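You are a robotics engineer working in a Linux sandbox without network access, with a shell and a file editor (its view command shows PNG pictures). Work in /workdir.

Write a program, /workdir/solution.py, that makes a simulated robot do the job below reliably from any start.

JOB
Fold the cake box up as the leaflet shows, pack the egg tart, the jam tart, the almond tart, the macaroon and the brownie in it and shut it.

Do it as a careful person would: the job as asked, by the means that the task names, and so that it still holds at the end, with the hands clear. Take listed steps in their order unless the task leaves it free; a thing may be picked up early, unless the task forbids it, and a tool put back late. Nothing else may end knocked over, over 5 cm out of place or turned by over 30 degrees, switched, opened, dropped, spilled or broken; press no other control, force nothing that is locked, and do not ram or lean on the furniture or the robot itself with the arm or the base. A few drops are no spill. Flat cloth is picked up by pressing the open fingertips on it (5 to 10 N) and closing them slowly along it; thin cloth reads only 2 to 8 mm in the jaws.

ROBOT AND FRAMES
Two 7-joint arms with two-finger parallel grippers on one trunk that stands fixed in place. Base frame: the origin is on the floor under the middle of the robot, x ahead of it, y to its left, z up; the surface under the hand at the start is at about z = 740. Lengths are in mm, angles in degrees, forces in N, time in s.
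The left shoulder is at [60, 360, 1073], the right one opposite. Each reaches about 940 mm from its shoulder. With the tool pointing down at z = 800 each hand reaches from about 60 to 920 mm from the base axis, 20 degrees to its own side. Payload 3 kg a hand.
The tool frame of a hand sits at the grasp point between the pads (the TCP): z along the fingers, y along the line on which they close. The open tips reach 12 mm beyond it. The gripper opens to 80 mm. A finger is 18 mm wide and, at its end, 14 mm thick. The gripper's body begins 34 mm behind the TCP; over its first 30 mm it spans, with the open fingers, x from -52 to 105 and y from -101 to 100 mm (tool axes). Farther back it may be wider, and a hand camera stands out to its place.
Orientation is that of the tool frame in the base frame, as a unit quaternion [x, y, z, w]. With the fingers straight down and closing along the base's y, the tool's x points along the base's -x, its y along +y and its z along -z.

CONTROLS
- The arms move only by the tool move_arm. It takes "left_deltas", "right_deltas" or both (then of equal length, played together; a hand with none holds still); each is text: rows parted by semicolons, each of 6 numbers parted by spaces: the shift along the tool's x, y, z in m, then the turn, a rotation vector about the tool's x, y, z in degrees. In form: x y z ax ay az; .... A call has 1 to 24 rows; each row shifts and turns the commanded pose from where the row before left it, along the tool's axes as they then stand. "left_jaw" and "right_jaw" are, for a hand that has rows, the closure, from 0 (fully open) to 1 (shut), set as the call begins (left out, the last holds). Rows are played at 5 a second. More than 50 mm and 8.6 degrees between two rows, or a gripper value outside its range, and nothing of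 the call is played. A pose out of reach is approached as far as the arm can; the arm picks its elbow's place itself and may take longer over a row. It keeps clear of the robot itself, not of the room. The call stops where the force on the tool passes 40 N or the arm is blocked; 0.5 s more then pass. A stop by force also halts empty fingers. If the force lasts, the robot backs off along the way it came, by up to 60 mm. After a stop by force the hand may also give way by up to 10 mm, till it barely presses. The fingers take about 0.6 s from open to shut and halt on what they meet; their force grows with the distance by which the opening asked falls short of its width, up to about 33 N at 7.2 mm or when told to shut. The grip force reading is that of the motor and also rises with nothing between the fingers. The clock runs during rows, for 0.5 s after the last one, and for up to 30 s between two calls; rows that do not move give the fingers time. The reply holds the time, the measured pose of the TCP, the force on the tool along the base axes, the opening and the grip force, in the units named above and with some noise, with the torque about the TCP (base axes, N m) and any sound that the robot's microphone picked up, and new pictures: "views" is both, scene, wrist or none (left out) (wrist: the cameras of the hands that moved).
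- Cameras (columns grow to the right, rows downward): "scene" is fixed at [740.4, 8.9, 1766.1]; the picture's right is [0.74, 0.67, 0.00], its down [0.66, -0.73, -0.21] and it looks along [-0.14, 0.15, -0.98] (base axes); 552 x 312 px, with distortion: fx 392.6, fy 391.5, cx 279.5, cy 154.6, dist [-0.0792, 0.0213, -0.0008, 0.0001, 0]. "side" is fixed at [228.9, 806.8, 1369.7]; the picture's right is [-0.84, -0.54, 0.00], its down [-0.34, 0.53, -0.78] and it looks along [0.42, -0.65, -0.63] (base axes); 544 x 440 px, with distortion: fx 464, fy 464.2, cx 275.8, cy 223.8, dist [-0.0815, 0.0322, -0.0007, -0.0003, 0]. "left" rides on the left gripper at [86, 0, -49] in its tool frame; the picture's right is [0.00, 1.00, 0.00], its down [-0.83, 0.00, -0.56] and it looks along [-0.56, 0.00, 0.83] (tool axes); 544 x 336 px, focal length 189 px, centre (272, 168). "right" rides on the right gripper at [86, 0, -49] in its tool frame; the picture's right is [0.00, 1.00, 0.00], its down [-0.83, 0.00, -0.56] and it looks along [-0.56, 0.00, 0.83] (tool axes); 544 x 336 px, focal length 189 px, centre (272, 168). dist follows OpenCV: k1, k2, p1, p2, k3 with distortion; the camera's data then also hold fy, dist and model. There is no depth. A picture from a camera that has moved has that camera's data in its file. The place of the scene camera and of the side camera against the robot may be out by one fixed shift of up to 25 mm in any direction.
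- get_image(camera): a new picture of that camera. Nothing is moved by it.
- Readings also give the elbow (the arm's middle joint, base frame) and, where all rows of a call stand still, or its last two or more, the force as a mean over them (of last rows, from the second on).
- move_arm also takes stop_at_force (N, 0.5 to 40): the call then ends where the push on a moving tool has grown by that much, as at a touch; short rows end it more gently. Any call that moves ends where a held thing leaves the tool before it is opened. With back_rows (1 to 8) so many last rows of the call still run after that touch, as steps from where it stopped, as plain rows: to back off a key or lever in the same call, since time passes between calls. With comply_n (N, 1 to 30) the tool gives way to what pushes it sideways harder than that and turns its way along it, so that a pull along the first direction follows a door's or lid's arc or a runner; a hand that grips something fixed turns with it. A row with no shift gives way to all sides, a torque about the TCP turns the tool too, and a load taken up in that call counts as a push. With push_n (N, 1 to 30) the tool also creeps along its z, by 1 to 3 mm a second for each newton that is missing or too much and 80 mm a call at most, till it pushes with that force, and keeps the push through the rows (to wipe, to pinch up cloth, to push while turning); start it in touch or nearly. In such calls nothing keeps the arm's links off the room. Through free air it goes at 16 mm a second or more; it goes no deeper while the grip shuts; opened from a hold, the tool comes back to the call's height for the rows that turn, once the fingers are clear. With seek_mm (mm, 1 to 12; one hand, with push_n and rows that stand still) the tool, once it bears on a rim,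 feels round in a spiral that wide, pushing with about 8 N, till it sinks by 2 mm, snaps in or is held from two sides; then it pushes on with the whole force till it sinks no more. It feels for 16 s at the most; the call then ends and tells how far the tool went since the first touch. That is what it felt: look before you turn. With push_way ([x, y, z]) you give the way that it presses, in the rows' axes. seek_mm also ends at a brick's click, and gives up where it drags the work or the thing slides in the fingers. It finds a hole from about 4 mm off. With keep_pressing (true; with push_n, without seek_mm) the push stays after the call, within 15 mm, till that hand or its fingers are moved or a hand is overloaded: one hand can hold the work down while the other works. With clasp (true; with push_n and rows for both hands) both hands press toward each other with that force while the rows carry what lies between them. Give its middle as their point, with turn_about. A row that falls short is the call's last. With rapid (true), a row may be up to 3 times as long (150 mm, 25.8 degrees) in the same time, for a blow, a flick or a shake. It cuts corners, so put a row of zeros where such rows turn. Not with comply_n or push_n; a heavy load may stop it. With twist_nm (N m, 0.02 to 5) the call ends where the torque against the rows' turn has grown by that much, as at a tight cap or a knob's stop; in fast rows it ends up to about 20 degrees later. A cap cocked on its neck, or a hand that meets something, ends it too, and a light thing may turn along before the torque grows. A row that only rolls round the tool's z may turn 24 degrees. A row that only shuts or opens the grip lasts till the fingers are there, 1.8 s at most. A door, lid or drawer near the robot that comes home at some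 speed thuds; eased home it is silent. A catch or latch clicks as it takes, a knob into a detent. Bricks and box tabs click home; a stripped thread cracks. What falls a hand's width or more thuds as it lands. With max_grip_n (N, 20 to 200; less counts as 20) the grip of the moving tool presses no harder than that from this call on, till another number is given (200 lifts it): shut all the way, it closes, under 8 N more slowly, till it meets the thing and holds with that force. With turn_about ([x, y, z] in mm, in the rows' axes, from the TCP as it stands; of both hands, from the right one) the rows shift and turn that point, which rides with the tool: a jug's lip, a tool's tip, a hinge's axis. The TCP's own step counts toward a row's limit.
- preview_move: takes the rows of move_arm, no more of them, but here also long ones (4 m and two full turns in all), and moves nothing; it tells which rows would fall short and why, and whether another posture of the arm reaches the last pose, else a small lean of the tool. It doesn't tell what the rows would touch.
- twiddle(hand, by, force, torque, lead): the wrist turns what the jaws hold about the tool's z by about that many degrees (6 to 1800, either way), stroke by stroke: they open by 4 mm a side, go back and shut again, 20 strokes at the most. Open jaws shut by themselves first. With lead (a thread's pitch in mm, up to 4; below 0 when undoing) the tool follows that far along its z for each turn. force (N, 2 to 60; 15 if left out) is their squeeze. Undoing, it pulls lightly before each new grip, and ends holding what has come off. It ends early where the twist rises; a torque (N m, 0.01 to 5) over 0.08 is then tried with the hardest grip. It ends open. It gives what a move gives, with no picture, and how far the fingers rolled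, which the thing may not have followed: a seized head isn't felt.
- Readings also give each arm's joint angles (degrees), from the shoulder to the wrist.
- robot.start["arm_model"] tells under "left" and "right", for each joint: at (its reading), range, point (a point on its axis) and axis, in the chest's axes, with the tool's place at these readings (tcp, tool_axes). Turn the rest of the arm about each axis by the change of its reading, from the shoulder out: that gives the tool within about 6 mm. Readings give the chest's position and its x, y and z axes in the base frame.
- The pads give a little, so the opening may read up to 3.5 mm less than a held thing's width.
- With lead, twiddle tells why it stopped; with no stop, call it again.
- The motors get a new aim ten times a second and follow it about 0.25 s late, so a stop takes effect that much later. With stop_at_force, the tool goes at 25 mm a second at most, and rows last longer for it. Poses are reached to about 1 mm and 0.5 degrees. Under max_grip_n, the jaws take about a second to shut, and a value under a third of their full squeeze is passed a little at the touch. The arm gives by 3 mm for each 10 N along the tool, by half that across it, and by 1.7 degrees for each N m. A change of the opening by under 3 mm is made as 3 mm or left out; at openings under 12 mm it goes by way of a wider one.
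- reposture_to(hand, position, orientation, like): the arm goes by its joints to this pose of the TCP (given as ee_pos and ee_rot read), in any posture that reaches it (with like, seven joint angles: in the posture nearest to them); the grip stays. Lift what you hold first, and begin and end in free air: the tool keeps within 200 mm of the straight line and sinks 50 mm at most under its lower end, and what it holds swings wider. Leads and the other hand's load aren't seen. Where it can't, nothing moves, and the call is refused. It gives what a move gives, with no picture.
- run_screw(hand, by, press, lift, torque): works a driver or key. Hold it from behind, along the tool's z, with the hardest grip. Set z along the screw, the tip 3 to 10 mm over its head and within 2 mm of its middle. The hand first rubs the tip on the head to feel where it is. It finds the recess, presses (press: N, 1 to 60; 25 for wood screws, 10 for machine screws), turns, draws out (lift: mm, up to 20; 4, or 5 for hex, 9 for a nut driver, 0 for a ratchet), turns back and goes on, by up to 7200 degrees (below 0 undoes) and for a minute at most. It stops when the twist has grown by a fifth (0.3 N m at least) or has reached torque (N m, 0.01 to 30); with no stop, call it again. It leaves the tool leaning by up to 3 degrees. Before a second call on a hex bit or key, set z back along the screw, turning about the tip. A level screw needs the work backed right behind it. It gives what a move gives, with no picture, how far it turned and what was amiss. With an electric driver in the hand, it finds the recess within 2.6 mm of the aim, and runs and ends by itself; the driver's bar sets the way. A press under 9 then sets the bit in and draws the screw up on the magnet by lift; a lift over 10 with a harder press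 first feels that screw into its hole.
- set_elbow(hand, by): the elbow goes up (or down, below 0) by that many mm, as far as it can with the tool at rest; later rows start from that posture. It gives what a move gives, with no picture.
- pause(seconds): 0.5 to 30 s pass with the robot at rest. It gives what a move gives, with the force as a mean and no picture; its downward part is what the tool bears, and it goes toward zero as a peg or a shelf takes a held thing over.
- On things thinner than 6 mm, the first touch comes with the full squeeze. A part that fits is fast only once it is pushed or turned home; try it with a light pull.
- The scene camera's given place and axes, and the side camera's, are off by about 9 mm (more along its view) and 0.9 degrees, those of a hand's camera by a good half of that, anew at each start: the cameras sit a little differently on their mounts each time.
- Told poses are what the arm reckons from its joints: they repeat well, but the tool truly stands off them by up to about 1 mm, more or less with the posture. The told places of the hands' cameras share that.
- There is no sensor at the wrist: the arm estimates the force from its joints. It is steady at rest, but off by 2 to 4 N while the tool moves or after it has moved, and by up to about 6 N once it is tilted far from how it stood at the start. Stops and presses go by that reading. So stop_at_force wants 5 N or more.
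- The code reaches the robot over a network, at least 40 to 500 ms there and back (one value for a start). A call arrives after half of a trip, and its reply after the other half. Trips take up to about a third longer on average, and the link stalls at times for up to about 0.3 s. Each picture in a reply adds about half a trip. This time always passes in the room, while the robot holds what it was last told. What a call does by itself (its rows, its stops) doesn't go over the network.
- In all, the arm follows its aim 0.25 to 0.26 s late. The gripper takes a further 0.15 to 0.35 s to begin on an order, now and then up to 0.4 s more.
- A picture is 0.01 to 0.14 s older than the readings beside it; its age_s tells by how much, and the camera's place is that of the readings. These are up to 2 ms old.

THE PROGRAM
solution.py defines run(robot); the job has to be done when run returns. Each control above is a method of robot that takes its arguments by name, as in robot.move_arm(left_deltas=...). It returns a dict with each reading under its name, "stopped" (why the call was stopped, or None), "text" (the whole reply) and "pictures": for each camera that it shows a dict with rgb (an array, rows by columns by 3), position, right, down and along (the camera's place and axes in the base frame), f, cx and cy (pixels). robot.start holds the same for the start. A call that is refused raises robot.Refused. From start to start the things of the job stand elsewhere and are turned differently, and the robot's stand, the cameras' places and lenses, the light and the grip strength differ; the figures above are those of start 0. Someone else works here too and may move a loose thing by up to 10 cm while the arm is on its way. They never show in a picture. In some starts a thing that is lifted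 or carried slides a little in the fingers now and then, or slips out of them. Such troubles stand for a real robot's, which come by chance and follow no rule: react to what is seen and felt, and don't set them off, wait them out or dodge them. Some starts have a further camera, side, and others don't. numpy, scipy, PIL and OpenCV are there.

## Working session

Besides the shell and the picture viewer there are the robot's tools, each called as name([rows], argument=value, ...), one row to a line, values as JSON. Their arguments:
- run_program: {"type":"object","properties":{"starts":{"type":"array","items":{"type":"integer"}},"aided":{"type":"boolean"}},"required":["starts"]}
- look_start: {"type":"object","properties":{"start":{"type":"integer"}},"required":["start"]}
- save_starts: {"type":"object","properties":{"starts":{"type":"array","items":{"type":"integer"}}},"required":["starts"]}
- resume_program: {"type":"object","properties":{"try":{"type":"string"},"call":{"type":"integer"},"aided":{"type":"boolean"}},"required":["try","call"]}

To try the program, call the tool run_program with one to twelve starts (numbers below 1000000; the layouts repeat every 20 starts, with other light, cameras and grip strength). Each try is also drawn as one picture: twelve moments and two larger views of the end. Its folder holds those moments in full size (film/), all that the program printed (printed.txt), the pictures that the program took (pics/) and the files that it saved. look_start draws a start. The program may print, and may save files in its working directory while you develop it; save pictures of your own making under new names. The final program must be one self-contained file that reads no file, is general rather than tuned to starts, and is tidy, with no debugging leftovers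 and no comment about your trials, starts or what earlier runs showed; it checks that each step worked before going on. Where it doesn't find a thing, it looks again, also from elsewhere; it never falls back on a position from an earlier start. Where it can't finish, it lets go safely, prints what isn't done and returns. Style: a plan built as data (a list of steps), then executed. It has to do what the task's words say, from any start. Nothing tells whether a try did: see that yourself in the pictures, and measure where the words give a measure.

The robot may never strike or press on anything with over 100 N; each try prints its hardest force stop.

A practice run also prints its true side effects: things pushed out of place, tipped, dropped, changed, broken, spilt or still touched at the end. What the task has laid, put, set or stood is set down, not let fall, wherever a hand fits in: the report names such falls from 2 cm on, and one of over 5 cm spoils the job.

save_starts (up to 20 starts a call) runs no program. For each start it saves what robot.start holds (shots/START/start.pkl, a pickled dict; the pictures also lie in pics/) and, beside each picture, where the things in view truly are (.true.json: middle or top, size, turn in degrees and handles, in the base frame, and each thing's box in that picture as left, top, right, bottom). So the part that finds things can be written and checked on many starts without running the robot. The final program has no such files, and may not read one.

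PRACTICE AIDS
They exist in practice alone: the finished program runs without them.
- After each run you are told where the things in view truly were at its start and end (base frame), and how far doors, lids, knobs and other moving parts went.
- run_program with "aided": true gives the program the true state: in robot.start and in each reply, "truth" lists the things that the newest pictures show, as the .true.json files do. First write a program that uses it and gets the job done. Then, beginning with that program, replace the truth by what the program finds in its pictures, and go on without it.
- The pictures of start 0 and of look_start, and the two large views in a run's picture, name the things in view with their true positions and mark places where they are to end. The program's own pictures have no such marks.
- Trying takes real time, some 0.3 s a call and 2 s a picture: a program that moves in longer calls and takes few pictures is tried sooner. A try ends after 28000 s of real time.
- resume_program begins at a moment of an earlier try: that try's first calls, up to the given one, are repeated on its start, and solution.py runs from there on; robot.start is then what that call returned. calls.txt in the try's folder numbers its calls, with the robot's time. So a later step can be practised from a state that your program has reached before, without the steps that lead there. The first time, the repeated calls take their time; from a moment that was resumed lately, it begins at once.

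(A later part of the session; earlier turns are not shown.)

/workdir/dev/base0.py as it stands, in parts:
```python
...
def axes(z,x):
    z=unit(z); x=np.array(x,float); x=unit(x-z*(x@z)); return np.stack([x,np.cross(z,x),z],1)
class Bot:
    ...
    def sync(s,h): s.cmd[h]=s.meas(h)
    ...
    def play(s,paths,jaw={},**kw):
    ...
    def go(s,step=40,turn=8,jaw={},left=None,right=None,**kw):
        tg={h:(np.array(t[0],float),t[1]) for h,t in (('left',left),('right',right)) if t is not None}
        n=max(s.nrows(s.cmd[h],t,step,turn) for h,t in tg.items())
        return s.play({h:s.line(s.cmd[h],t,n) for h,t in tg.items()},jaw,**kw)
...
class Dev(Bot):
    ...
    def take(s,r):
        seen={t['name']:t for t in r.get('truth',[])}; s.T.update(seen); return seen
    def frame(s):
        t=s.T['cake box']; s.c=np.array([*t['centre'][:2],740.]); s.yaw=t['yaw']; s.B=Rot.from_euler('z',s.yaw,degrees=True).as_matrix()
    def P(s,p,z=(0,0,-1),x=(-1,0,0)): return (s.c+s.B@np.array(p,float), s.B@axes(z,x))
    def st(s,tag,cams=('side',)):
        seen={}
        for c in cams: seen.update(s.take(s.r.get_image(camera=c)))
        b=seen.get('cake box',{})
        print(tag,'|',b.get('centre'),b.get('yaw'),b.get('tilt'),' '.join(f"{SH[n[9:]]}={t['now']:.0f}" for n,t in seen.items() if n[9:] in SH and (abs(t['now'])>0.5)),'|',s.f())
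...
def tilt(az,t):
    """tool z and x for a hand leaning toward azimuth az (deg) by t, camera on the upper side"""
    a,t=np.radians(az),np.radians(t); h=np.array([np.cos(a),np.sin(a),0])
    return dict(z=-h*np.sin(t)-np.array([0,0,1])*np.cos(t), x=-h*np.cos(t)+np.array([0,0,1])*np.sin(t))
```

run_program(starts=[10], aided=true)

```text
start 10: the program ran to its end; ended at 93 s after 61 calls; force stops 0; side effects: none; picture: runs/005_start10/film.png
truly, at the start (base frame, mm): cake box middle [660.0, 58.0, 741.0], turned 0.0 degrees; egg tart middle [615.0, -188.0, 761.0], turned -90.0 degrees; cake box inside top [660.0, 60.0, 743.0], turned 0.0 degrees; jam tart middle [615.0, -272.0, 761.0], turned -86.0 degrees; almond tart middle [700.0, -188.0, 761.0], turned -82.0 degrees; macaroon middle [700.0, -272.0, 762.0], turned -78.0 degrees; brownie middle [785.0, -230.0, 761.0], turned -74.0 degrees; brown pastry board middle [700.0, -230.0, 745.0], turned -90.0 degrees; cake box back wall middle [661.0, 174.0, 741.0], turned to -0.0 degrees (shut 90.0, open 0.0); cake box left back ear middle [551.0, 175.0, 741.0], turned to 0.0 degrees (shut 90.0, open 0.0); cake box lid middle [662.0, 285.0, 741.0], turned to 0.0 degrees (shut 90.0, open 0.0); cake box right back ear middle [772.0, 173.0, 741.0], turned to 0.0 degrees (shut 90.0, open 0.0); cake box left lid wing middle [561.0, 289.0, 741.0], turned to 0.0 degrees (shut 90.0, open 0.0); red napkin middle [668.0, -627.0, 768.0], its own corners [[647.0, -597.0, 741.0], [666.0, -751.0, 741.0], [764.0, -563.0, 767.0], [682.0, -478.0, 749.0]], 21% lying open; cake box left side middle [550.0, 59.0, 741.0], turned to 0.0 degrees (shut 90.0, open 0.0); cake box right lid wing middle [763.0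, 287.0, 741.0], turned to 0.0 degrees (shut 90.0, open 0.0)
truly, at the end (base frame, mm): cake box middle [674.0, 94.0, 741.0], turned -1.0 degrees; egg tart middle [615.0, -188.0, 761.0], turned -90.0 degrees; cake box inside top [674.0, 96.0, 743.0], turned -1.0 degrees; jam tart middle [615.0, -272.0, 761.0], turned -86.0 degrees; almond tart middle [700.0, -188.0, 761.0], turned -82.0 degrees; macaroon middle [700.0, -272.0, 762.0], turned -78.0 degrees; brownie middle [785.0, -230.0, 761.0], turned -74.0 degrees; cake box back wall middle [677.0, 210.0, 741.0], turned to 0.0 degrees (shut 90.0, open 0.0); cake box left back ear middle [566.0, 212.0, 742.0], turned to 0.1 degrees (shut 90.0, open 0.0); cake box right back ear middle [787.0, 207.0, 742.0], turned to 0.1 degrees (shut 90.0, open 0.0); cake box left side middle [563.0, 97.0, 742.0], turned to 0.0 degrees (shut 90.0, open 0.0); cake box right side middle [784.0, 91.0, 742.0], turned to 0.0 degrees (shut 90.0, open 0.0); cake box lid middle [679.0, 320.0, 741.0], turned to -0.0 degrees (shut 90.0, open 0.0); cake box front wall middle [671.0, -22.0, 742.0], turned to 0.0 degrees (shut 90.0, open 0.0); cake box left lid wing middle [579.0, 326.0, 742.0], turned to 0.0 degrees (shut 90.0, open 0.0); cake box right lid wing middle [780.0, 321.0, 742.0], turned to 0.0 degrees (shut 90.0, open 0.0)
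truly, parts that move: cake box back wall turns from 90 (shut) to 0 (open) degrees: -0 at the start, -0 to -0 on the way, 0 at the end; cake box left back ear turns from 90 (shut) to 0 (open) degrees: 0 at the start, 0 to 0.1 on the way, 0.1 at the end; cake box lid turns from 90 (shut) to 0 (open) degrees: 0 at the start, 0 to 0 on the way, -0 at the end; cake box right back ear turns from 90 (shut) to 0 (open) degrees: 0 at the start, 0 to 0.1 on the way, 0.1 at the end; cake box left lid wing turns from 90 (shut) to 0 (open) degrees: 0 at the start, 0 to 0 on the way, 0 at the end; cake box left side turns from 90 (shut) to 0 (open) degrees: 0 at the start, 0 to 0 on the way, 0 at the end; cake box right lid wing turns from 90 (shut) to 0 (open) degrees: 0 at the start, 0 to 0 on the way, 0 at the end; cake box right side turns from 90 (shut) to 0 (open) degrees: 0 at the start, 0 to 0 on the way, 0 at the end
a 0 5 10 (0, 40) moved [ 2. 21.  0.] -1.0 [-3.9  0.9  8.9] [-0.1 -3.4  6.4] 15.3
b 0 5 2 (0, 40) moved [ 2. 21.  0.] -1.0 [-4.   0.8 10.1] [-0.8 -5.1  8.6] 15.2
c 0 8 5 (0, -40) moved [  2. -26.   0.] -1.0 [-4.6 -0.1 15.8] [ 1.1  4.7 15.3] 15.1
d 1 5 5 (0, 40) moved [ 1. 34.  0.] -1.0 [-1.5 -0.2  8.3] [-2.2 -4.2  7.3] 15.0
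e 1 2 2 (0, -40) moved [  1. -29.   0.] -1.0 [ 0.7 -0.8  4.2] [0.7 2.2 5.5] 15.1
f 1 5 5 (0, 40) moved [ 1. 35.  0.] -1.0 [-3.4  0.2 10.4] [ 1.  -4.9  8.1] 17.7
g 1 5 5 (0, -40) moved [  2. -34.   0.] -1.0 [-4.3  0.5 11. ] [0.7 3.4 8.6] 17.6
h 1 5 5 (0, 40) moved [ 1. 36.  0.] -1.0 [-3.7  1.2  9. ] [ 0.  -4.1  8.5] 18.0
i 1 5 5 (0, -40) moved [  0. -38.   0.] -1.0 [-2.8  0.9 10.4] [-0.3  3.7  9.4] 17.9
j 0 1 2 (0, 40) moved [ 2. 16.  0.] -1.0 [-0.9 -0.8  2.4] [-0.2 -1.6  3.3] 15.2
```

```bash
cd /workdir; cat > dev/e4.py <<'E'
def run(robot):
    b=Dev(robot); b.frame()
    H=tilt(-60,35)
    b.go(left=b.P((-160,60,100)),right=b.P((50,-40,120),**H),jaw={'right':1,'left':1})
    b.go(right=b.P((50,-40,22),**H))
    b.go(right=b.P((50,-40,10),**H),step=2); b.st('hold')
    b.go(left=b.P((-150,40,25)))
    z0=12.0
    b.go(left=b.P((-150,40,z0)),step=5)
    b.go(left=b.P((-144,40,z0))); b.st('edge')
    for x in (-141,-140):
        b.go(left=b.P((x,40,z0))); b.st('edge')
    x0=-140
    def arc(a): a=np.radians(a); return b.P((x0+47*(1-np.cos(a)),40,z0+47*np.sin(a)*0.9))
    for A in ((2,4),(6,8),(10,12),(14,16),(20,25,30,35),(40,45,50,55)):
        b.play({'left':[arc(a) for a in A]}); b.st(f'arc{A[-1]}')
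    for x in (-105,-95,-85,-75):
        b.go(left=b.P((x,40,42)),step=4); b.st(f'push{x}')
    b.go(left=b.P((-140,40,42)),step=10); b.st('free')
    robot.pause(seconds=10); b.st('later')
E
cat dev/base0.py dev/e4.py > solution.py
```

```text
(no output)
```

run_program(starts=[10], aided=true)

```text
start 10: the program ran to its end; ended at 47 s after 36 calls; force stops 0; side effects: tart box is still touched; picture: runs/006_start10/film.png
truly, at the start (base frame, mm): cake box middle [660.0, 58.0, 741.0], turned 0.0 degrees; egg tart middle [615.0, -188.0, 761.0], turned -90.0 degrees; cake box inside top [660.0, 60.0, 743.0], turned 0.0 degrees; jam tart middle [615.0, -272.0, 761.0], turned -86.0 degrees; almond tart middle [700.0, -188.0, 761.0], turned -82.0 degrees; macaroon middle [700.0, -272.0, 762.0], turned -78.0 degrees; brownie middle [785.0, -230.0, 761.0], turned -74.0 degrees; brown pastry board middle [700.0, -230.0, 745.0], turned -90.0 degrees; cake box back wall middle [661.0, 174.0, 741.0], turned to -0.0 degrees (shut 90.0, open 0.0); cake box left back ear middle [551.0, 175.0, 741.0], turned to 0.0 degrees (shut 90.0, open 0.0); cake box lid middle [662.0, 285.0, 741.0], turned to 0.0 degrees (shut 90.0, open 0.0); cake box right back ear middle [772.0, 173.0, 741.0], turned to 0.0 degrees (shut 90.0, open 0.0); cake box left lid wing middle [561.0, 289.0, 741.0], turned to 0.0 degrees (shut 90.0, open 0.0); red napkin middle [668.0, -627.0, 768.0], its own corners [[647.0, -597.0, 741.0], [666.0, -751.0, 741.0], [764.0, -563.0, 767.0], [682.0, -478.0, 749.0]], 21% lying open; cake box left side middle [550.0, 59.0, 741.0], turned to 0.0 degrees (shut 90.0, open 0.0); cake box right lid wing middle [763.0, 287.0, 741.0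], turned to 0.0 degrees (shut 90.0, open 0.0)
truly, at the end (base frame, mm): cake box middle [662.0, 59.0, 741.0], turned -1.0 degrees; egg tart middle [615.0, -188.0, 761.0], turned -90.0 degrees; cake box inside top [662.0, 61.0, 743.0], turned -1.0 degrees; jam tart middle [615.0, -272.0, 761.0], turned -86.0 degrees; almond tart middle [700.0, -188.0, 761.0], turned -82.0 degrees; macaroon middle [700.0, -272.0, 762.0], turned -78.0 degrees; brownie middle [785.0, -230.0, 761.0], turned -74.0 degrees; cake box left side middle [551.0, 61.0, 742.0], turned to 1.4 degrees (shut 90.0, open 0.0); cake box right side middle [773.0, 58.0, 742.0], turned to 0.0 degrees (shut 90.0, open 0.0); cake box front wall middle [661.0, -56.0, 742.0], turned to 0.0 degrees (shut 90.0, open 0.0); cake box left back ear middle [553.0, 176.0, 742.0], turned to 0.0 degrees (shut 90.0, open 0.0); cake box right front ear middle [771.0, -59.0, 742.0], turned to 0.0 degrees (shut 90.0, open 0.0); cake box wall top middle [661.0, -84.0, 742.0], turned to -0.0 degrees (shut 90.0, open 0.0); cake box inner wall middle [660.0, -111.0, 742.0], turned to -0.0 degrees (shut 90.0, open 0.0); cake box left front ear middle [550.0, -57.0, 742.0], turned to 0.0 degrees (shut 90.0, open 0.0); cake box back wall middle [663.0, 175.0, 741.0], turned to 0.0 degrees (shut 90.0, open 0.0)
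truly, parts that move: cake box back wall turns from 90 (shut) to 0 (open) degrees: -0 at the start, -0 to -0 on the way, 0 at the end; cake box left back ear turns from 90 (shut) to 0 (open) degrees: 0 at the start, 0 to 0 on the way, 0 at the end; cake box lid turns from 90 (shut) to 0 (open) degrees: 0 at the start, 0 to 0 on the way, 0 at the end; cake box right back ear turns from 90 (shut) to 0 (open) degrees: 0 at the start, 0 to 0 on the way, 0 at the end; cake box left lid wing turns from 90 (shut) to 0 (open) degrees: 0 at the start, 0 to 0 on the way, 0 at the end; cake box left side turns from 90 (shut) to 0 (open) degrees: 0 at the start, 0 to 1.5 on the way, 1.4 at the end; cake box right lid wing turns from 90 (shut) to 0 (open) degrees: 0 at the start, 0 to 0 on the way, 0 at the end; cake box right side turns from 90 (shut) to 0 (open) degrees: 0 at the start, 0 to 0 on the way, 0 at the end
hold | [661.0, 59.0, 741.0] 0.0 0  |  l[-160.6   59.5   99.8] F[-1.2 -0.4  0.2] r[ 50.8 -39.8  17.6] F[-4.4 -1.  11.7]
edge | [661.0, 59.0, 741.0] 0.0 0  |  l[-145.1   40.7   12.3] F[ 0.2 -0.6  2. ] r[ 51.2 -39.6  17.7] F[-3.7 -0.8 11.4]
edge | [661.0, 59.0, 741.0] 0.0 0  |  l[-142.1   40.6   12.3] F[-1.  -0.4 -0.9] r[ 51.2 -39.6  17.6] F[-3.5 -0.7 11.8]
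edge | [662.0, 59.0, 741.0] -1.0 0  |  l[-141.4   40.1   12.2] F[-3.5 -1.5 -0.5] r[ 51.8 -39.7  17.8] F[-2.7 -0.3 11.3]
arc4 | [662.0, 59.0, 741.0] -1.0 0 LS=2 |  l[-140.9   40.1   14.4] F[-3.5  1.1 -0.8] r[ 51.9 -39.7  17.8] F[-2.2  0.2 10.8]
arc8 | [662.0, 59.0, 741.0] -1.0 0 LS=1 |  l[-139.5   40.4   18.3] F[-0.1 -1.   0.4] r[ 52.  -39.7  17.8] F[-2.5  0.  11.3]
arc12 | [662.0, 59.0, 741.0] -1.0 0 LS=1 |  l[-139.4   39.9   20.5] F[ 0.  -0.3 -0.3] r[ 52.  -39.7  17.8] F[-2.3  0.2 11.1]
arc16 | [662.0, 59.0, 741.0] -1.0 0 LS=1 |  l[-138.9   40.5   23.6] F[-0.9  0.1 -0.7] r[ 52.  -39.7  17.8] F[-2.1 -0.1 11.2]
arc35 | [662.0, 59.0, 741.0] -1.0 0 LS=1 |  l[-132.2   40.3   36.5] F[-0.2 -0.7  0.1] r[ 52.  -39.7  17.8] F[-2.3  0.1 11. ]
arc55 | [662.0, 59.0, 741.0] -1.0 0 LS=1 |  l[-120.7   40.4   47. ] F[-1.3 -0.1 -0.8] r[ 52.  -39.6  17.8] F[-2.1  0.3 11.1]
push-105 | [662.0, 59.0, 741.0] -1.0 0 LS=1 |  l[-105.2   40.4   41.8] F[ 0.5  0.7 -0.8] r[ 52.  -39.6  17.8] F[-2.1  0.  11.1]
push-95 | [662.0, 59.0, 741.0] -1.0 0 LS=1 |  l[-95.6  40.4  41.9] F[-1.1 -0.9 -0.6] r[ 52.  -39.6  17.8] F[-2.2  0.4 11.1]
push-85 | [662.0, 59.0, 741.0] -1.0 0 LS=1 |  l[-85.6  40.1  41.8] F[-0.2  0.2 -1. ] r[ 52.  -39.6  17.8] F[-1.9  0.2 10.5]
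push-75 | [662.0, 59.0, 741.0] -1.0 0 LS=1 |  l[-76.3  39.9  42. ] F[-1.6 -0.5 -0.7] r[ 52.  -39.6  17.8] F[-2.   0.2 10.7]
free | [662.0, 59.0, 741.0] -1.0 0 LS=1 |  l[-141.3   39.8   42.3] F[ 0.5 -1.4 -0.3] r[ 52.1 -39.6  17.8] F[-1.9  0.4 11.1]
later | [662.0, 59.0, 741.0] -1.0 0 LS=1 |  l[-141.3   39.8   42.3] F[ 0.5 -1.4 -0.3] r[ 52.1 -39.6  17.8] F[-1.9  0.4 11.1]
```

```bash
cd /workdir; cat > dev/e4.py <<'E'
def run(robot):
    b=Dev(robot); b.frame()
    H=tilt(-60,35)
    b.go(left=b.P((-160,60,100)),right=b.P((50,-40,120),**H),jaw={'right':1,'left':1})
    b.go(right=b.P((50,-40,22),**H))
    b.go(right=b.P((50,-40,4),**H),step=2); b.st('hold')
    def trial(x0,y=20):
        b.go(left=b.P((-150,y,25)))
        z0=12.0
        b.go(left=b.P((-150,y,z0)),step=5)
        b.go(left=b.P((x0,y,z0)),step=3); b.st('edge')
        def arc(a): a=np.radians(a); return b.P((x0+47*(1-np.cos(a)),y,z0+47*np.sin(a)*0.9))
        for A in ((2,4),(6,8),(10,12,14,16),(20,25,30,35)):
            b.play({'left':[arc(a) for a in A]}); b.st(f'arc{A[-1]}')
            if b.T['cake box left side']['now']<A[-1]/3: break
        else:
            for x in (-120,-105,-95,-85,-75):
                b.go(left=b.P((x,y,42)),step=4); b.st(f'push{x}')
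            b.go(left=b.P((-140,y,42)),step=10); b.st('free')
            robot.pause(seconds=10); b.st('later')
            return True
        b.go(left=b.P((-150,y,25)))
    for x0 in (-137,-134,-131):
        if trial(x0): break
E
cat dev/base0.py dev/e4.py > solution.py
```

```text
(no output)
```

run_program(starts=[10], aided=true)

```text
start 10: the program ran to its end; ended at 39 s after 33 calls; force stops 0; side effects: tart box is still touched; picture: runs/007_start10/film.png
truly, at the start (base frame, mm): cake box middle [660.0, 58.0, 741.0], turned 0.0 degrees; egg tart middle [615.0, -188.0, 761.0], turned -90.0 degrees; cake box inside top [660.0, 60.0, 743.0], turned 0.0 degrees; jam tart middle [615.0, -272.0, 761.0], turned -86.0 degrees; almond tart middle [700.0, -188.0, 761.0], turned -82.0 degrees; macaroon middle [700.0, -272.0, 762.0], turned -78.0 degrees; brownie middle [785.0, -230.0, 761.0], turned -74.0 degrees; brown pastry board middle [700.0, -230.0, 745.0], turned -90.0 degrees; cake box back wall middle [661.0, 174.0, 741.0], turned to -0.0 degrees (shut 90.0, open 0.0); cake box left back ear middle [551.0, 175.0, 741.0], turned to 0.0 degrees (shut 90.0, open 0.0); cake box lid middle [662.0, 285.0, 741.0], turned to 0.0 degrees (shut 90.0, open 0.0); cake box right back ear middle [772.0, 173.0, 741.0], turned to 0.0 degrees (shut 90.0, open 0.0); cake box left lid wing middle [561.0, 289.0, 741.0], turned to 0.0 degrees (shut 90.0, open 0.0); red napkin middle [668.0, -627.0, 768.0], its own corners [[647.0, -597.0, 741.0], [666.0, -751.0, 741.0], [764.0, -563.0, 767.0], [682.0, -478.0, 749.0]], 21% lying open; cake box left side middle [550.0, 59.0, 741.0], turned to 0.0 degrees (shut 90.0, open 0.0); cake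 box right lid wing middle [763.0, 287.0, 741.0], turned to 0.0 degrees (shut 90.0, open 0.0)
truly, at the end (base frame, mm): cake box middle [667.0, 60.0, 741.0], turned -1.0 degrees; egg tart middle [615.0, -188.0, 761.0], turned -90.0 degrees; cake box inside top [667.0, 61.0, 743.0], turned -1.0 degrees; jam tart middle [615.0, -272.0, 761.0], turned -86.0 degrees; almond tart middle [700.0, -188.0, 761.0], turned -82.0 degrees; macaroon middle [700.0, -272.0, 762.0], turned -78.0 degrees; brownie middle [785.0, -230.0, 761.0], turned -74.0 degrees; cake box left side middle [556.0, 63.0, 742.0], turned to 1.2 degrees (shut 90.0, open 0.0); cake box right side middle [777.0, 57.0, 742.0], turned to 0.0 degrees (shut 90.0, open 0.0); cake box front wall middle [664.0, -56.0, 742.0], turned to 0.0 degrees (shut 90.0, open 0.0); cake box right front ear middle [774.0, -60.0, 742.0], turned to 0.0 degrees (shut 90.0, open 0.0); cake box left back ear middle [559.0, 178.0, 742.0], turned to 0.0 degrees (shut 90.0, open 0.0); cake box wall top middle [663.0, -83.0, 742.0], turned to -0.0 degrees (shut 90.0, open 0.0); cake box inner wall middle [663.0, -110.0, 742.0], turned to -0.0 degrees (shut 90.0, open 0.0); cake box left front ear middle [553.0, -55.0, 742.0], turned to 0.0 degrees (shut 90.0, open 0.0); cake box back wall middle [670.0, 175.0, 741.0], turned to 0.0 degrees (shut 90.0, open 0.0)
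truly, parts that move: cake box back wall turns from 90 (shut) to 0 (open) degrees: -0 at the start, -0 to -0 on the way, 0 at the end; cake box left back ear turns from 90 (shut) to 0 (open) degrees: 0 at the start, 0 to 0 on the way, 0 at the end; cake box lid turns from 90 (shut) to 0 (open) degrees: 0 at the start, 0 to 0 on the way, 0 at the end; cake box right back ear turns from 90 (shut) to 0 (open) degrees: 0 at the start, 0 to 0 on the way, 0 at the end; cake box left lid wing turns from 90 (shut) to 0 (open) degrees: 0 at the start, 0 to 0 on the way, 0 at the end; cake box left side turns from 90 (shut) to 0 (open) degrees: 0 at the start, 0 to 4.9 on the way, 1.2 at the end; cake box right lid wing turns from 90 (shut) to 0 (open) degrees: 0 at the start, 0 to 0 on the way, 0 at the end; cake box right side turns from 90 (shut) to 0 (open) degrees: 0 at the start, 0 to 0 on the way, 0 at the end
hold | [662.0, 59.0, 741.0] 0.0 0  |  l[-160.8   60.2  100.2] F[-0.8 -0.6 -0.1] r[ 51.6 -39.5  17.5] F[-8.  -2.1 22.4]
edge | [663.0, 59.0, 741.0] 0.0 0  |  l[-140.5   20.1   12.4] F[-6.7 -0.9  3.1] r[ 52.5 -39.3  17.4] F[-6.  -2.1 21.3]
arc4 | [663.0, 59.0, 741.0] -1.0 0 LS=2 |  l[-139.8   20.5   14. ] F[-3.9  0.1 -1.4] r[ 53.  -39.6  17.8] F[-4.2 -1.7 21.5]
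arc8 | [663.0, 60.0, 741.0] -1.0 0 LS=4 |  l[-139.4   20.6   16.3] F[-4.1 -0.9 -1.8] r[ 53.2 -39.5  17.8] F[-3.7 -1.3 20.9]
arc16 | [664.0, 60.0, 741.0] -1.0 0 LS=1 |  l[-136.2   20.4   24.2] F[-0.8 -1.1 -0.7] r[ 53.4 -39.5  17.8] F[-2.9 -1.3 20.6]
edge | [664.0, 60.0, 741.0] -1.0 0 LS=1 |  l[-139.2   20.2   12.3] F[-11.5  -0.8   2.7] r[ 53.5 -39.4  17.8] F[-1.6 -0.9 20. ]
arc4 | [665.0, 60.0, 741.0] -1.0 0 LS=2 |  l[-138.4   20.8   12.9] F[-9.2  0.1 -0.5] r[ 54.2 -39.3  17.6] F[-0.3 -1.2 19.7]
arc8 | [665.0, 60.0, 741.0] -1.0 0 LS=5 |  l[-137.8   20.9   15.9] F[-9.3  0.3 -3.1] r[ 54.2 -39.3  17.6] F[-0.2 -0.9 19.6]
arc16 | [665.0, 60.0, 741.0] -1.0 0  |  l[-132.8   20.    23.6] F[-0.8 -0.8 -0.3] r[ 54.3 -39.4  17.6] F[-0.3 -0.8 20.2]
edge | [666.0, 60.0, 741.0] -1.0 0  |  l[-137.1   20.3   12.2] F[-14.1   1.4   4.7] r[ 54.8 -39.7  17.4] F[ 1.9 -0.1 18.8]
arc4 | [667.0, 60.0, 741.0] -1.0 0  |  l[-136.    21.2   12.7] F[-9.8  2.4 -0.5] r[ 55.4 -40.   17.6] F[ 2.4 -0.4 18.9]
```

```bash
cd /workdir; cat > dev/e5.py <<'E'
def run(robot):
    b=Dev(robot); b.frame()
    H=tilt(-60,35)
    b.go(left=b.P((-100,60,100),x=(0,1,0)),right=b.P((60,-60,120),**H),jaw={'right':1,'left':0})
    b.go(right=b.P((60,-60,22),**H))
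    b.go(right=b.P((60,-60,4),**H),step=2); b.st('hold')
    def pose(x,y,z,t):
        t=np.radians(t); Z=np.array([np.sin(t),0,-np.cos(t)]); Y=np.array([np.cos(t),0,np.sin(t)])
        return b.P(np.array([x,y,z])+Y*40-Z*12.2,z=Z,x=(0,1,0))
    def trial(x0,t,y=20):
        z0=14*np.sin(np.radians(t))-0.3
        b.go(left=pose(-140,y,15,t))
        b.go(left=pose(-140,y,z0,t),step=5); b.st('down')
        b.go(left=pose(x0,y,z0,t),step=3); b.st('edge',('side','left'))
        def arc(a): a=np.radians(a); return pose(x0+47*(1-np.cos(a)),y,z0+47*np.sin(a)*0.9,t)
        for A in ((2,4),(6,8),(10,12),(14,16),(20,25,30,35)):
            b.play({'left':[arc(a) for a in A]}); b.st(f'arc{A[-1]}',('side','left'))
            if b.T['cake box left side']['now']<A[-1]/4: break
        else:
            for x in (-110,-100,-90,-80,-70,-60):
                b.go(left=pose(x,y,28,t),step=4); b.st(f'push{x}')
            b.go(left=pose(-110,y,28,t),step=10); b.st('free')
            robot.pause(seconds=10); b.st('later')
            return True
        b.go(left=pose(-140,y,15,t))
    for x0,t in ((-127,3),(-124,3),(-122,5)):
        if trial(x0,t): break
E
cat dev/base0.py dev/e5.py > solution.py
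```

```text
(no output)
```

run_program(starts=[10], aided=true)

```text
start 10: the program ran to its end; ended at 55 s after 61 calls; force stops 0; side effects: tart box is still touched; picture: runs/008_start10/film.png
truly, at the start (base frame, mm): cake box middle [660.0, 58.0, 741.0], turned 0.0 degrees; egg tart middle [615.0, -188.0, 761.0], turned -90.0 degrees; cake box inside top [660.0, 60.0, 743.0], turned 0.0 degrees; jam tart middle [615.0, -272.0, 761.0], turned -86.0 degrees; almond tart middle [700.0, -188.0, 761.0], turned -82.0 degrees; macaroon middle [700.0, -272.0, 762.0], turned -78.0 degrees; brownie middle [785.0, -230.0, 761.0], turned -74.0 degrees; brown pastry board middle [700.0, -230.0, 745.0], turned -90.0 degrees; cake box back wall middle [661.0, 174.0, 741.0], turned to -0.0 degrees (shut 90.0, open 0.0); cake box left back ear middle [551.0, 175.0, 741.0], turned to 0.0 degrees (shut 90.0, open 0.0); cake box lid middle [662.0, 285.0, 741.0], turned to 0.0 degrees (shut 90.0, open 0.0); cake box right back ear middle [772.0, 173.0, 741.0], turned to 0.0 degrees (shut 90.0, open 0.0); cake box left lid wing middle [561.0, 289.0, 741.0], turned to 0.0 degrees (shut 90.0, open 0.0); red napkin middle [668.0, -627.0, 768.0], its own corners [[647.0, -597.0, 741.0], [666.0, -751.0, 741.0], [764.0, -563.0, 767.0], [682.0, -478.0, 749.0]], 21% lying open; cake box left side middle [550.0, 59.0, 741.0], turned to 0.0 degrees (shut 90.0, open 0.0); cake box right lid wing middle [763.0, 287.0, 741.0], turned to 0.0 degrees (shut 90.0, open 0.0)
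truly, at the end (base frame, mm): cake box middle [669.0, 61.0, 741.0], turned -3.0 degrees; egg tart middle [615.0, -188.0, 761.0], turned -90.0 degrees; cake box inside top [669.0, 62.0, 743.0], turned -3.0 degrees; jam tart middle [615.0, -272.0, 761.0], turned -86.0 degrees; almond tart middle [700.0, -188.0, 761.0], turned -82.0 degrees; macaroon middle [700.0, -272.0, 762.0], turned -78.0 degrees; brownie middle [785.0, -230.0, 761.0], turned -74.0 degrees; cake box left side middle [559.0, 66.0, 742.0], turned to 0.9 degrees (shut 90.0, open 0.0); cake box right front ear middle [774.0, -62.0, 742.0], turned to 0.0 degrees (shut 90.0, open 0.0); cake box right side middle [780.0, 55.0, 742.0], turned to 1.4 degrees (shut 90.0, open 0.0); cake box front wall middle [664.0, -55.0, 742.0], turned to 0.2 degrees (shut 90.0, open 0.0); cake box wall top middle [662.0, -82.0, 742.0], turned to -0.0 degrees (shut 90.0, open 0.0); cake box left back ear middle [564.0, 181.0, 742.0], turned to 0.0 degrees (shut 90.0, open 0.0); cake box inner wall middle [661.0, -109.0, 742.0], turned to -0.0 degrees (shut 90.0, open 0.0); cake box left front ear middle [553.0, -51.0, 742.0], turned to 0.0 degrees (shut 90.0, open 0.0); cake box back wall middle [675.0, 176.0, 741.0], turned to 0.0 degrees (shut 90.0, open 0.0)
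truly, parts that move: cake box back wall turns from 90 (shut) to 0 (open) degrees: -0 at the start, -0 to -0 on the way, 0 at the end; cake box left back ear turns from 90 (shut) to 0 (open) degrees: 0 at the start, 0 to 0 on the way, 0 at the end; cake box lid turns from 90 (shut) to 0 (open) degrees: 0 at the start, 0 to 0 on the way, 0 at the end; cake box right back ear turns from 90 (shut) to 0 (open) degrees: 0 at the start, 0 to 0 on the way, 0 at the end; cake box left lid wing turns from 90 (shut) to 0 (open) degrees: 0 at the start, 0 to 0 on the way, 0 at the end; cake box left side turns from 90 (shut) to 0 (open) degrees: 0 at the start, 0 to 10.5 on the way, 0.9 at the end; cake box right lid wing turns from 90 (shut) to 0 (open) degrees: 0 at the start, 0 to 0 on the way, 0 at the end; cake box right front ear turns from 90 (shut) to 0 (open) degrees: -0 at the start, -0 to -0 on the way, 0 at the end
hold | [662.0, 59.0, 741.0] 0.0 0  |  l[-100.5   59.9   99.9] F[ 0.1 -0.5 -0.6] r[ 61.8 -59.5  17.5] F[-8.4 -2.1 22.5]
down | [662.0, 59.0, 741.0] 0.0 0  |  l[-101.5   19.8   14.9] F[ 1.2 -1.4  0.2] r[ 62.  -59.4  17.5] F[-7.1 -2.4 22.4]
edge | [663.0, 59.0, 741.0] 0.0 0  |  l[-90.9  20.2  14.4] F[-7.2  0.5  1.8] r[ 63.1 -59.5  17.7] F[-2.7 -0.5 20.6]
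arc4 | [664.0, 60.0, 741.0] -1.0 0 LS=2 |  l[-90.4  20.9  16.1] F[-5.9  0.1 -0.6] r[ 63.5 -59.4  17.7] F[-1.6  0.2 19.6]
arc8 | [664.0, 60.0, 742.0] -1.0 0 LS=5 |  l[-90.3  21.   18.8] F[-5.9  0.5 -1.2] r[ 63.6 -59.4  17.7] F[-1.1  0.6 19.9]
arc12 | [664.0, 60.0, 742.0] -1.0 0 LS=8 |  l[-89.8  20.7  21.4] F[-5.6  0.9 -2.2] r[ 63.8 -59.4  17.5] F[-0.9  0.6 19.6]
arc16 | [665.0, 60.0, 741.0] -1.0 0  |  l[-86.   19.6  26.2] F[-0.5 -0.6 -0.4] r[ 64.  -59.4  17.5] F[-0.4  0.8 19.8]
down | [665.0, 60.0, 741.0] -1.0 0  |  l[-100.5   20.    15.2] F[ 1.3 -1.   0.3] r[ 64.1 -59.4  17.5] F[-0.7  0.7 20.6]
edge | [665.0, 60.0, 741.0] -1.0 0  |  l[-89.1  20.   14.7] F[-9.9  1.3  3. ] r[ 64.3 -59.5  17.5] F[ 1.1  1.5 19. ]
arc4 | [666.0, 60.0, 741.0] -1.0 0 LS=1 |  l[-88.8  20.3  15.7] F[-8.4  2.2 -1.1] r[ 64.7 -59.4  17.7] F[ 1.2  0.4 19.2]
arc8 | [666.0, 60.0, 742.0] -1.0 0 LS=5 |  l[-88.2  20.7  19.4] F[-7.8  2.3 -2.8] r[ 64.9 -59.4  17.7] F[ 1.6  0.7 18.9]
arc12 | [666.0, 60.0, 742.0] -1.0 0 LS=8 |  l[-88.   20.6  21.2] F[-8.9  1.5 -3.3] r[ 64.9 -59.5  17.7] F[ 1.8  0.6 18.9]
arc16 | [666.0, 60.0, 742.0] -1.0 0 LS=10 |  l[-87.3  20.7  23.6] F[-8.8  3.7 -3.8] r[ 65.2 -59.5  17.8] F[ 2.9  0.8 18.7]
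arc35 | [669.0, 60.0, 741.0] -2.0 0 RS=1 |  l[-75.9  20.2  39.5] F[ 0.1 -0.7  0.3] r[ 66.4 -60.4  17.7] F[ 7.4  3.4 16.7]
down | [669.0, 60.0, 741.0] -2.0 0 RS=1 |  l[-101.7   20.1   17.2] F[ 0.2 -0.4  0.2] r[ 66.2 -60.4  17.7] F[ 6.6  2.9 17.4]
edge | [669.0, 60.0, 741.0] -2.0 0 RS=1 |  l[-86.3  19.7  16.5] F[-7.9  1.   1.8] r[ 66.1 -60.4  17.7] F[ 6.8  2.9 16.9]
arc4 | [669.0, 60.0, 741.0] -2.0 0 LS=2 RS=1 |  l[-85.7  20.1  18.4] F[-7.7  1.9 -1.3] r[ 66.2 -60.4  17.7] F[ 6.8  3.1 16.9]
arc8 | [669.0, 60.0, 741.0] -2.0 0 LS=5 RS=1 |  l[-85.6  19.8  20.9] F[-6.7  0.9 -0.9] r[ 66.2 -60.4  17.7] F[ 6.8  3.1 16.7]
arc12 | [669.0, 61.0, 741.0] -3.0 0 LS=1 RS=1 |  l[-82.2  19.7  26.1] F[ 0.6 -1.4  1.2] r[ 66.2 -60.4  17.7] F[ 6.7  3.4 17.1]
```

```bash
cd /workdir
cat > dev/e6.py <<'E'
def run(robot):
    b=Dev(robot); b.frame()
    b.go(left=b.P((0,60,100)),jaw={'left':1})
    b.go(left=b.P((0,60,18)));b.go(left=b.P((0,60,9)),step=3)
    b.go(left=b.P((-95,90,9)),step=10); b.go(left=b.P((-95,90,100))); b.st('drag'); b.frame()
    H=tilt(-30,35)
    b.go(left=b.P((-170,0,100)),right=b.P((40,-20,120),**H),jaw={'right':1})
    b.go(right=b.P((40,-20,22),**H))
    b.go(right=b.P((40,-20,8),**H),step=2); b.st('hold')
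    S=dict(z=(1,0,-1),x=(1,0,1))
    b.go(left=b.P((-170,0,100),x=(0,1,0))); b.go(left=b.P((-170,0,100),x=(1,0,0)))
    b.go(left=b.P((-170,0,60),**S))
    b.go(left=b.P((-170,0,-10),**S)); 
    b.go(left=b.P((-146,0,-10),**S),step=5)
    def at(x,z): return b.P((x-15,0,z+2),**S)
    def f(tag):
        b.last=robot.pause(seconds=0.5); b.st(tag)
    f('under')
    for z in (4,8,12,16,24,32):
        b.go(left=at(-118,z),step=4) if z>4 else (b.go(left=at(-126,-8),step=4),b.go(left=at(-126,4),step=4))
        f(f'up{z}')
        if z in (12,24,32): b.go(left=at(-126,0),step=4); f('rel')
    b.go(left=at(-118,32),step=4)
    for x in (-100,-85,-75,-65,-58):
        b.go(left=at(x,32),step=4); f(f'in{x}')
        b.go(left=at(-122,28),step=6); f('rel')
    robot.pause(seconds=20); f('later')
E
cat dev/base0.py dev/e6.py > solution.py
```

```text
(no output)
```

run_program(starts=[10], aided=true)

```text
start 10: the program ran to its end; ended at 137 s after 79 calls; force stops 0; side effects: tart box is still touched; picture: runs/009_start10/film.png
truly, at the start (base frame, mm): cake box middle [660.0, 58.0, 741.0], turned 0.0 degrees; egg tart middle [615.0, -188.0, 761.0], turned -90.0 degrees; cake box inside top [660.0, 60.0, 743.0], turned 0.0 degrees; jam tart middle [615.0, -272.0, 761.0], turned -86.0 degrees; almond tart middle [700.0, -188.0, 761.0], turned -82.0 degrees; macaroon middle [700.0, -272.0, 762.0], turned -78.0 degrees; brownie middle [785.0, -230.0, 761.0], turned -74.0 degrees; brown pastry board middle [700.0, -230.0, 745.0], turned -90.0 degrees; cake box back wall middle [661.0, 174.0, 741.0], turned to -0.0 degrees (shut 90.0, open 0.0); cake box left back ear middle [551.0, 175.0, 741.0], turned to 0.0 degrees (shut 90.0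, open 0.0); cake box lid middle [662.0, 285.0, 741.0], turned to 0.0 degrees (shut 90.0, open 0.0); cake box right back ear middle [772.0, 173.0, 741.0], turned to 0.0 degrees (shut 90.0, open 0.0); cake box left lid wing middle [561.0, 289.0, 741.0], turned to 0.0 degrees (shut 90.0, open 0.0); red napkin middle [668.0, -627.0, 768.0], its own corners [[647.0, -597.0, 741.0], [666.0, -751.0, 741.0], [764.0, -563.0, 767.0], [682.0, -478.0, 749.0]], 21% lying open; cake box left side middle [550.0, 59.0, 741.0], turned to 0.0 degrees (shut 90.0, open 0.0); cake box right lid wing middle [763.0, 287.0, 741.0], turned to 0.0 degrees (shut 90.0, open 0.0)
truly, at the end (base frame, mm): cake box middle [624.0, 81.0, 741.0], turned -2.0 degrees; egg tart middle [615.0, -188.0, 761.0], turned -90.0 degrees; cake box inside top [625.0, 83.0, 743.0], turned -2.0 degrees; jam tart middle [615.0, -272.0, 761.0], turned -86.0 degrees; almond tart middle [700.0, -188.0, 761.0], turned -82.0 degrees; macaroon middle [700.0, -272.0, 762.0], turned -78.0 degrees; brownie middle [785.0, -230.0, 761.0], turned -74.0 degrees; cake box left side middle [516.0, 86.0, 751.0], turned to 23.2 degrees (shut 90.0, open 0.0); cake box front wall middle [620.0, -34.0, 742.0], turned to 0.3 degrees (shut 90.0, open 0.0); cake box right side middle [735.0, 77.0, 742.0], turned to 1.3 degrees (shut 90.0, open 0.0); cake box wall top middle [619.0, -62.0, 742.0], turned to -0.0 degrees (shut 90.0, open 0.0); cake box back wall middle [629.0, 197.0, 741.0], turned to 0.0 degrees (shut 90.0, open 0.0); cake box left front ear middle [511.0, -32.0, 751.0], turned to -0.0 degrees (shut 90.0, open 0.0); cake box left back ear middle [520.0, 201.0, 751.0], turned to 0.0 degrees (shut 90.0, open 0.0); cake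 box right front ear middle [730.0, -40.0, 742.0], turned to 0.0 degrees (shut 90.0, open 0.0); cake box inner wall middle [618.0, -88.0, 742.0], turned to -0.0 degrees (shut 90.0, open 0.0)
truly, parts that move: cake box back wall turns from 90 (shut) to 0 (open) degrees: -0 at the start, -0 to 0.9 on the way, 0 at the end; cake box left back ear turns from 90 (shut) to 0 (open) degrees: 0 at the start, 0 to 0 on the way, 0 at the end; cake box lid turns from 90 (shut) to 0 (open) degrees: 0 at the start, 0 to 0 on the way, -0 at the end; cake box right back ear turns from 90 (shut) to 0 (open) degrees: 0 at the start, 0 to 0 on the way, 0 at the end; cake box left lid wing turns from 90 (shut) to 0 (open) degrees: 0 at the start, 0 to 0 on the way, 0 at the end; cake box left side turns from 90 (shut) to 0 (open) degrees: 0 at the start, 0 to 47.1 on the way, 23.2 at the end; cake box right lid wing turns from 90 (shut) to 0 (open) degrees: 0 at the start, 0 to 0 on the way, 0 at the end; cake box right side turns from 90 (shut) to 0 (open) degrees: 0 at the start, 0 to 2.7 on the way, 1.3 at the end
41.2 -19.   17.8] F[-1.4 -1.3 16.7]
up8 | [579.0, 86.0, 742.0] 0.0 0 LS=14 |  l[-136.9    0.2    9.2] F[-8.5 -1.7 -2. ] r[ 44.4 -19.4  17.9] F[ 6.1  2.6 13.9]
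up12 | [579.0, 86.0, 743.0] 0.0 1 LS=16 RS=1 |  l[-136.3    0.2   13.2] F[-8.1 -2.3 -2.4] r[ 44.7 -19.5  18.5] F[ 6.1  2.4 14.7]
rel | [579.0, 86.0, 741.0] 0.0 0 LS=5 RS=1 |  l[-140.8    0.9    2.1] F[ 0.6 -2.5  1.7] r[ 44.4 -19.3  17.8] F[ 6.4  2.6 13.5]
up16 | [579.0, 86.0, 741.0] 0.0 0 LS=23 RS=1 |  l[-136.9    0.6   16.9] F[-9.1 -1.1 -1.7] r[ 44.6 -19.4  17.8] F[ 7.3  3.  13.1]
up24 | [579.0, 86.0, 743.0] 0.0 1 LS=28 RS=1 |  l[-135.1    0.4   24.7] F[-3.4 -1.4 -2.4] r[ 44.8 -19.4  18.6] F[ 6.6  2.6 15.1]
rel | [579.0, 86.0, 741.0] 0.0 0 LS=9 RS=1 |  l[-140.9    0.9    2.3] F[-0.7 -3.   2.2] r[ 44.7 -19.3  17.8] F[ 6.5  3.  13.4]
up32 | [579.0, 86.0, 746.0] 0.0 3 LS=31 RS=3 BW=1 |  l[-133.4    0.5   33. ] F[-1.9 -0.2 -4.3] r[ 44.8 -19.4  19.8] F[ 5.4  1.4 18. ]
rel | [579.0, 86.0, 741.0] 0.0 0 LS=14 RS=1 |  l[-140.9    0.7    2.4] F[ 0.2 -2.9  1.5] r[ 44.4 -19.4  17.8] F[ 7.   2.9 14.2]
in-100 | [579.0, 86.0, 745.0] 0.0 2 LS=47 RS=2 BW=1 |  l[-118.1    0.    32.7] F[-5.7 -2.4 -5.1] r[ 44.4 -19.3  19.2] F[ 5.6  2.5 18.4]
rel | [578.0, 86.0, 741.0] 0.0 0 LS=23 RS=1 |  l[-137.4    0.6   30.2] F[ 0.7 -2.3  0.8] r[ 44.3 -19.5  17.8] F[ 6.4  2.9 15.2]
in-85 | [598.0, 83.0, 741.0] -1.0 0 LS=28 RS=1 |  l[-110.    -0.6   35.9] F[-18.7  -0.8   9.4] r[ 46.7 -21.4  17.8] F[13.7  0.3 12.2]
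rel | [597.0, 84.0, 741.0] -1.0 0 LS=23 RS=1 |  l[-137.2    1.    30.3] F[ 0.3 -2.6  0.9] r[ 45.4 -20.8  17.7] F[ 8.5 -0.5 13.9]
in-75 | [608.0, 82.0, 741.0] -1.0 0 LS=29 RS=1 |  l[-99.    0.1  37.1] F[-18.6  -1.   10. ] r[ 46.9 -21.4  17.7] F[12.2 -1.3 11.5]
rel | [607.0, 83.0, 741.0] -1.0 0 LS=24 RS=1 |  l[-137.5    0.4   30.9] F[ 0.1 -2.3  1.5] r[ 45.5 -20.8  17.7] F[ 7.5 -1.7 14.4]
in-65 | [618.0, 81.0, 741.0] -1.0 0 LS=27 RS=1 |  l[-89.   -0.5  37.2] F[-20.5   0.2  10.4] r[ 46.9 -21.4  17.8] F[11.1 -2.1 11.1]
rel | [616.0, 82.0, 741.0] -2.0 0 LS=23 RS=1 |  l[-136.9    0.8   31. ] F[ 1.  -3.1  0.7] r[ 45.4 -21.   17.8] F[ 6.8 -2.4 12.5]
in-58 | [626.0, 81.0, 741.0] -2.0 0 LS=27 RS=1 |  l[-81.    0.1  36.3] F[-18.4   1.5  10. ] r[ 46.9 -21.3  17.8] F[12.1 -1.8  9.2]
rel | [625.0, 81.0, 741.0] -2.0 0 LS=23 RS=1 |  l[-138.     1.    30.4] F[ 1.1 -2.9  2.2] r[ 45.2 -20.9  17.8] F[ 8.3 -2.1 12.2]
later | [624.0, 81.0, 741.0] -2.0 0 LS=23 RS=1 |  l[-138.     1.1   30.4] F[ 1.  -2.9  1.9] r[ 44.8 -20.6  17.8] F[ 7.4 -1.8 12.4]
```

```bash
cd /workdir; head -8 runs/009_start10/printed.txt | cut -c1-170; sed -n 48,56p runs/009_start10/calls.txt
cat > dev/e7.py <<'E'
def run(robot):
    b=Dev(robot); b.last=robot.pause(seconds=0.5); b.sync('left'); b.sync('right'); b.take(robot.get_image(camera='side')); b.frame(); b.st('begin')
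    H=tilt(-30,35)
    b.go(right=b.P((40,-20,30),**H)); b.go(right=b.P((10,-20,30),**H)); b.go(right=b.P((10,-20,6),**H),step=4)
    S=tilt(180,20); S['x']=(1,0,0)
    def at(x,z):
        R=axes(**S); return b.P(np.array([x,0,z])-R@np.array([9,0,12.2]),**S)
    def f(tag):
        b.last=robot.pause(seconds=0.5); b.st(tag)
    b.go(left=at(-145,30)); b.go(left=at(-145,10)); f('out')
    for a in (45,60,75,90,105,120,135,150):
        b.go(left=at(-122,10),step=6)
        A=np.radians(np.arange(20,a+1,5)); r=32
        b.play({'left':[at(-86.5-r*np.cos(t)-1.5*np.sin(t),1.5+r*np.sin(t)-1.5*np.cos(t)) for t in A[A<=np.pi/2+.01]]+[at(-88-r/np.tan(t)*0.8,30-(np.degrees(t)-90)*0.15) for t in A[A>np.pi/2+.01]]})
        f(f'to{a}')
        b.go(left=at(-125,22 if a>60 else 10),step=8); f('rel')
    robot.pause(seconds=20); f('later')
E
cat dev/base0.py dev/e7.py > solution.py
```

```text
drag | [574.0, 85.0, 742.0] 0.0 0  |  l[-95.7  89.8  99.8] F[ 0.9 -0.8 -1. ] r[-147.5 -433.6  245.8] F[ 0.4  0.3 -0.7]
hold | [574.0, 86.0, 741.0] 0.0 0  |  l[-169.9    0.7  100.6] F[-0.6 -0.8 -0.4] r[ 40.4 -19.6  17.7] F[-4.4 -2.  17.6]
under | [575.0, 86.0, 741.0] 0.0 0  |  l[-145.8    0.2   -9.6] F[-0.2 -2.   0.4] r[ 40.8 -19.3  17.7] F[-2.5 -2.  17.1]
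up4 | [575.0, 86.0, 741.0] 0.0 0 LS=11 |  l[-141.3    0.6    5.4] F[-0.7 -2.6 -2.5] r[ 41.2 -19.   17.8] F[-1.4 -1.3 16.7]
up8 | [579.0, 86.0, 742.0] 0.0 0 LS=14 |  l[-136.9    0.2    9.2] F[-8.5 -1.7 -2. ] r[ 44.4 -19.4  17.9] F[ 6.1  2.6 13.9]
up12 | [579.0, 86.0, 743.0] 0.0 1 LS=16 RS=1 |  l[-136.3    0.2   13.2] F[-8.1 -2.3 -2.4] r[ 44.7 -19.5  18.5] F[ 6.1  2.4 14.7]
rel | [579.0, 86.0, 741.0] 0.0 0 LS=5 RS=1 |  l[-140.8    0.9    2.1] F[ 0.6 -2.5  1.7] r[ 44.4 -19.3  17.8] F[ 6.4  2.6 13.5]
up16 | [579.0, 86.0, 741.0] 0.0 0 LS=23 RS=1 |  l[-136.9    0.6   16.9] F[-9.1 -1.1 -1.7] r[ 44.6 -19.4  17.8] F[ 7.3  3.  13.1]
48 70.8 s pause
49 71.1 s get_image
50 72.9 s move_arm
51 74.3 s pause
52 74.7 s get_image
53 77.7 s move_arm
54 79.0 s pause
55 79.4 s get_image
56 81.8 s move_arm
```

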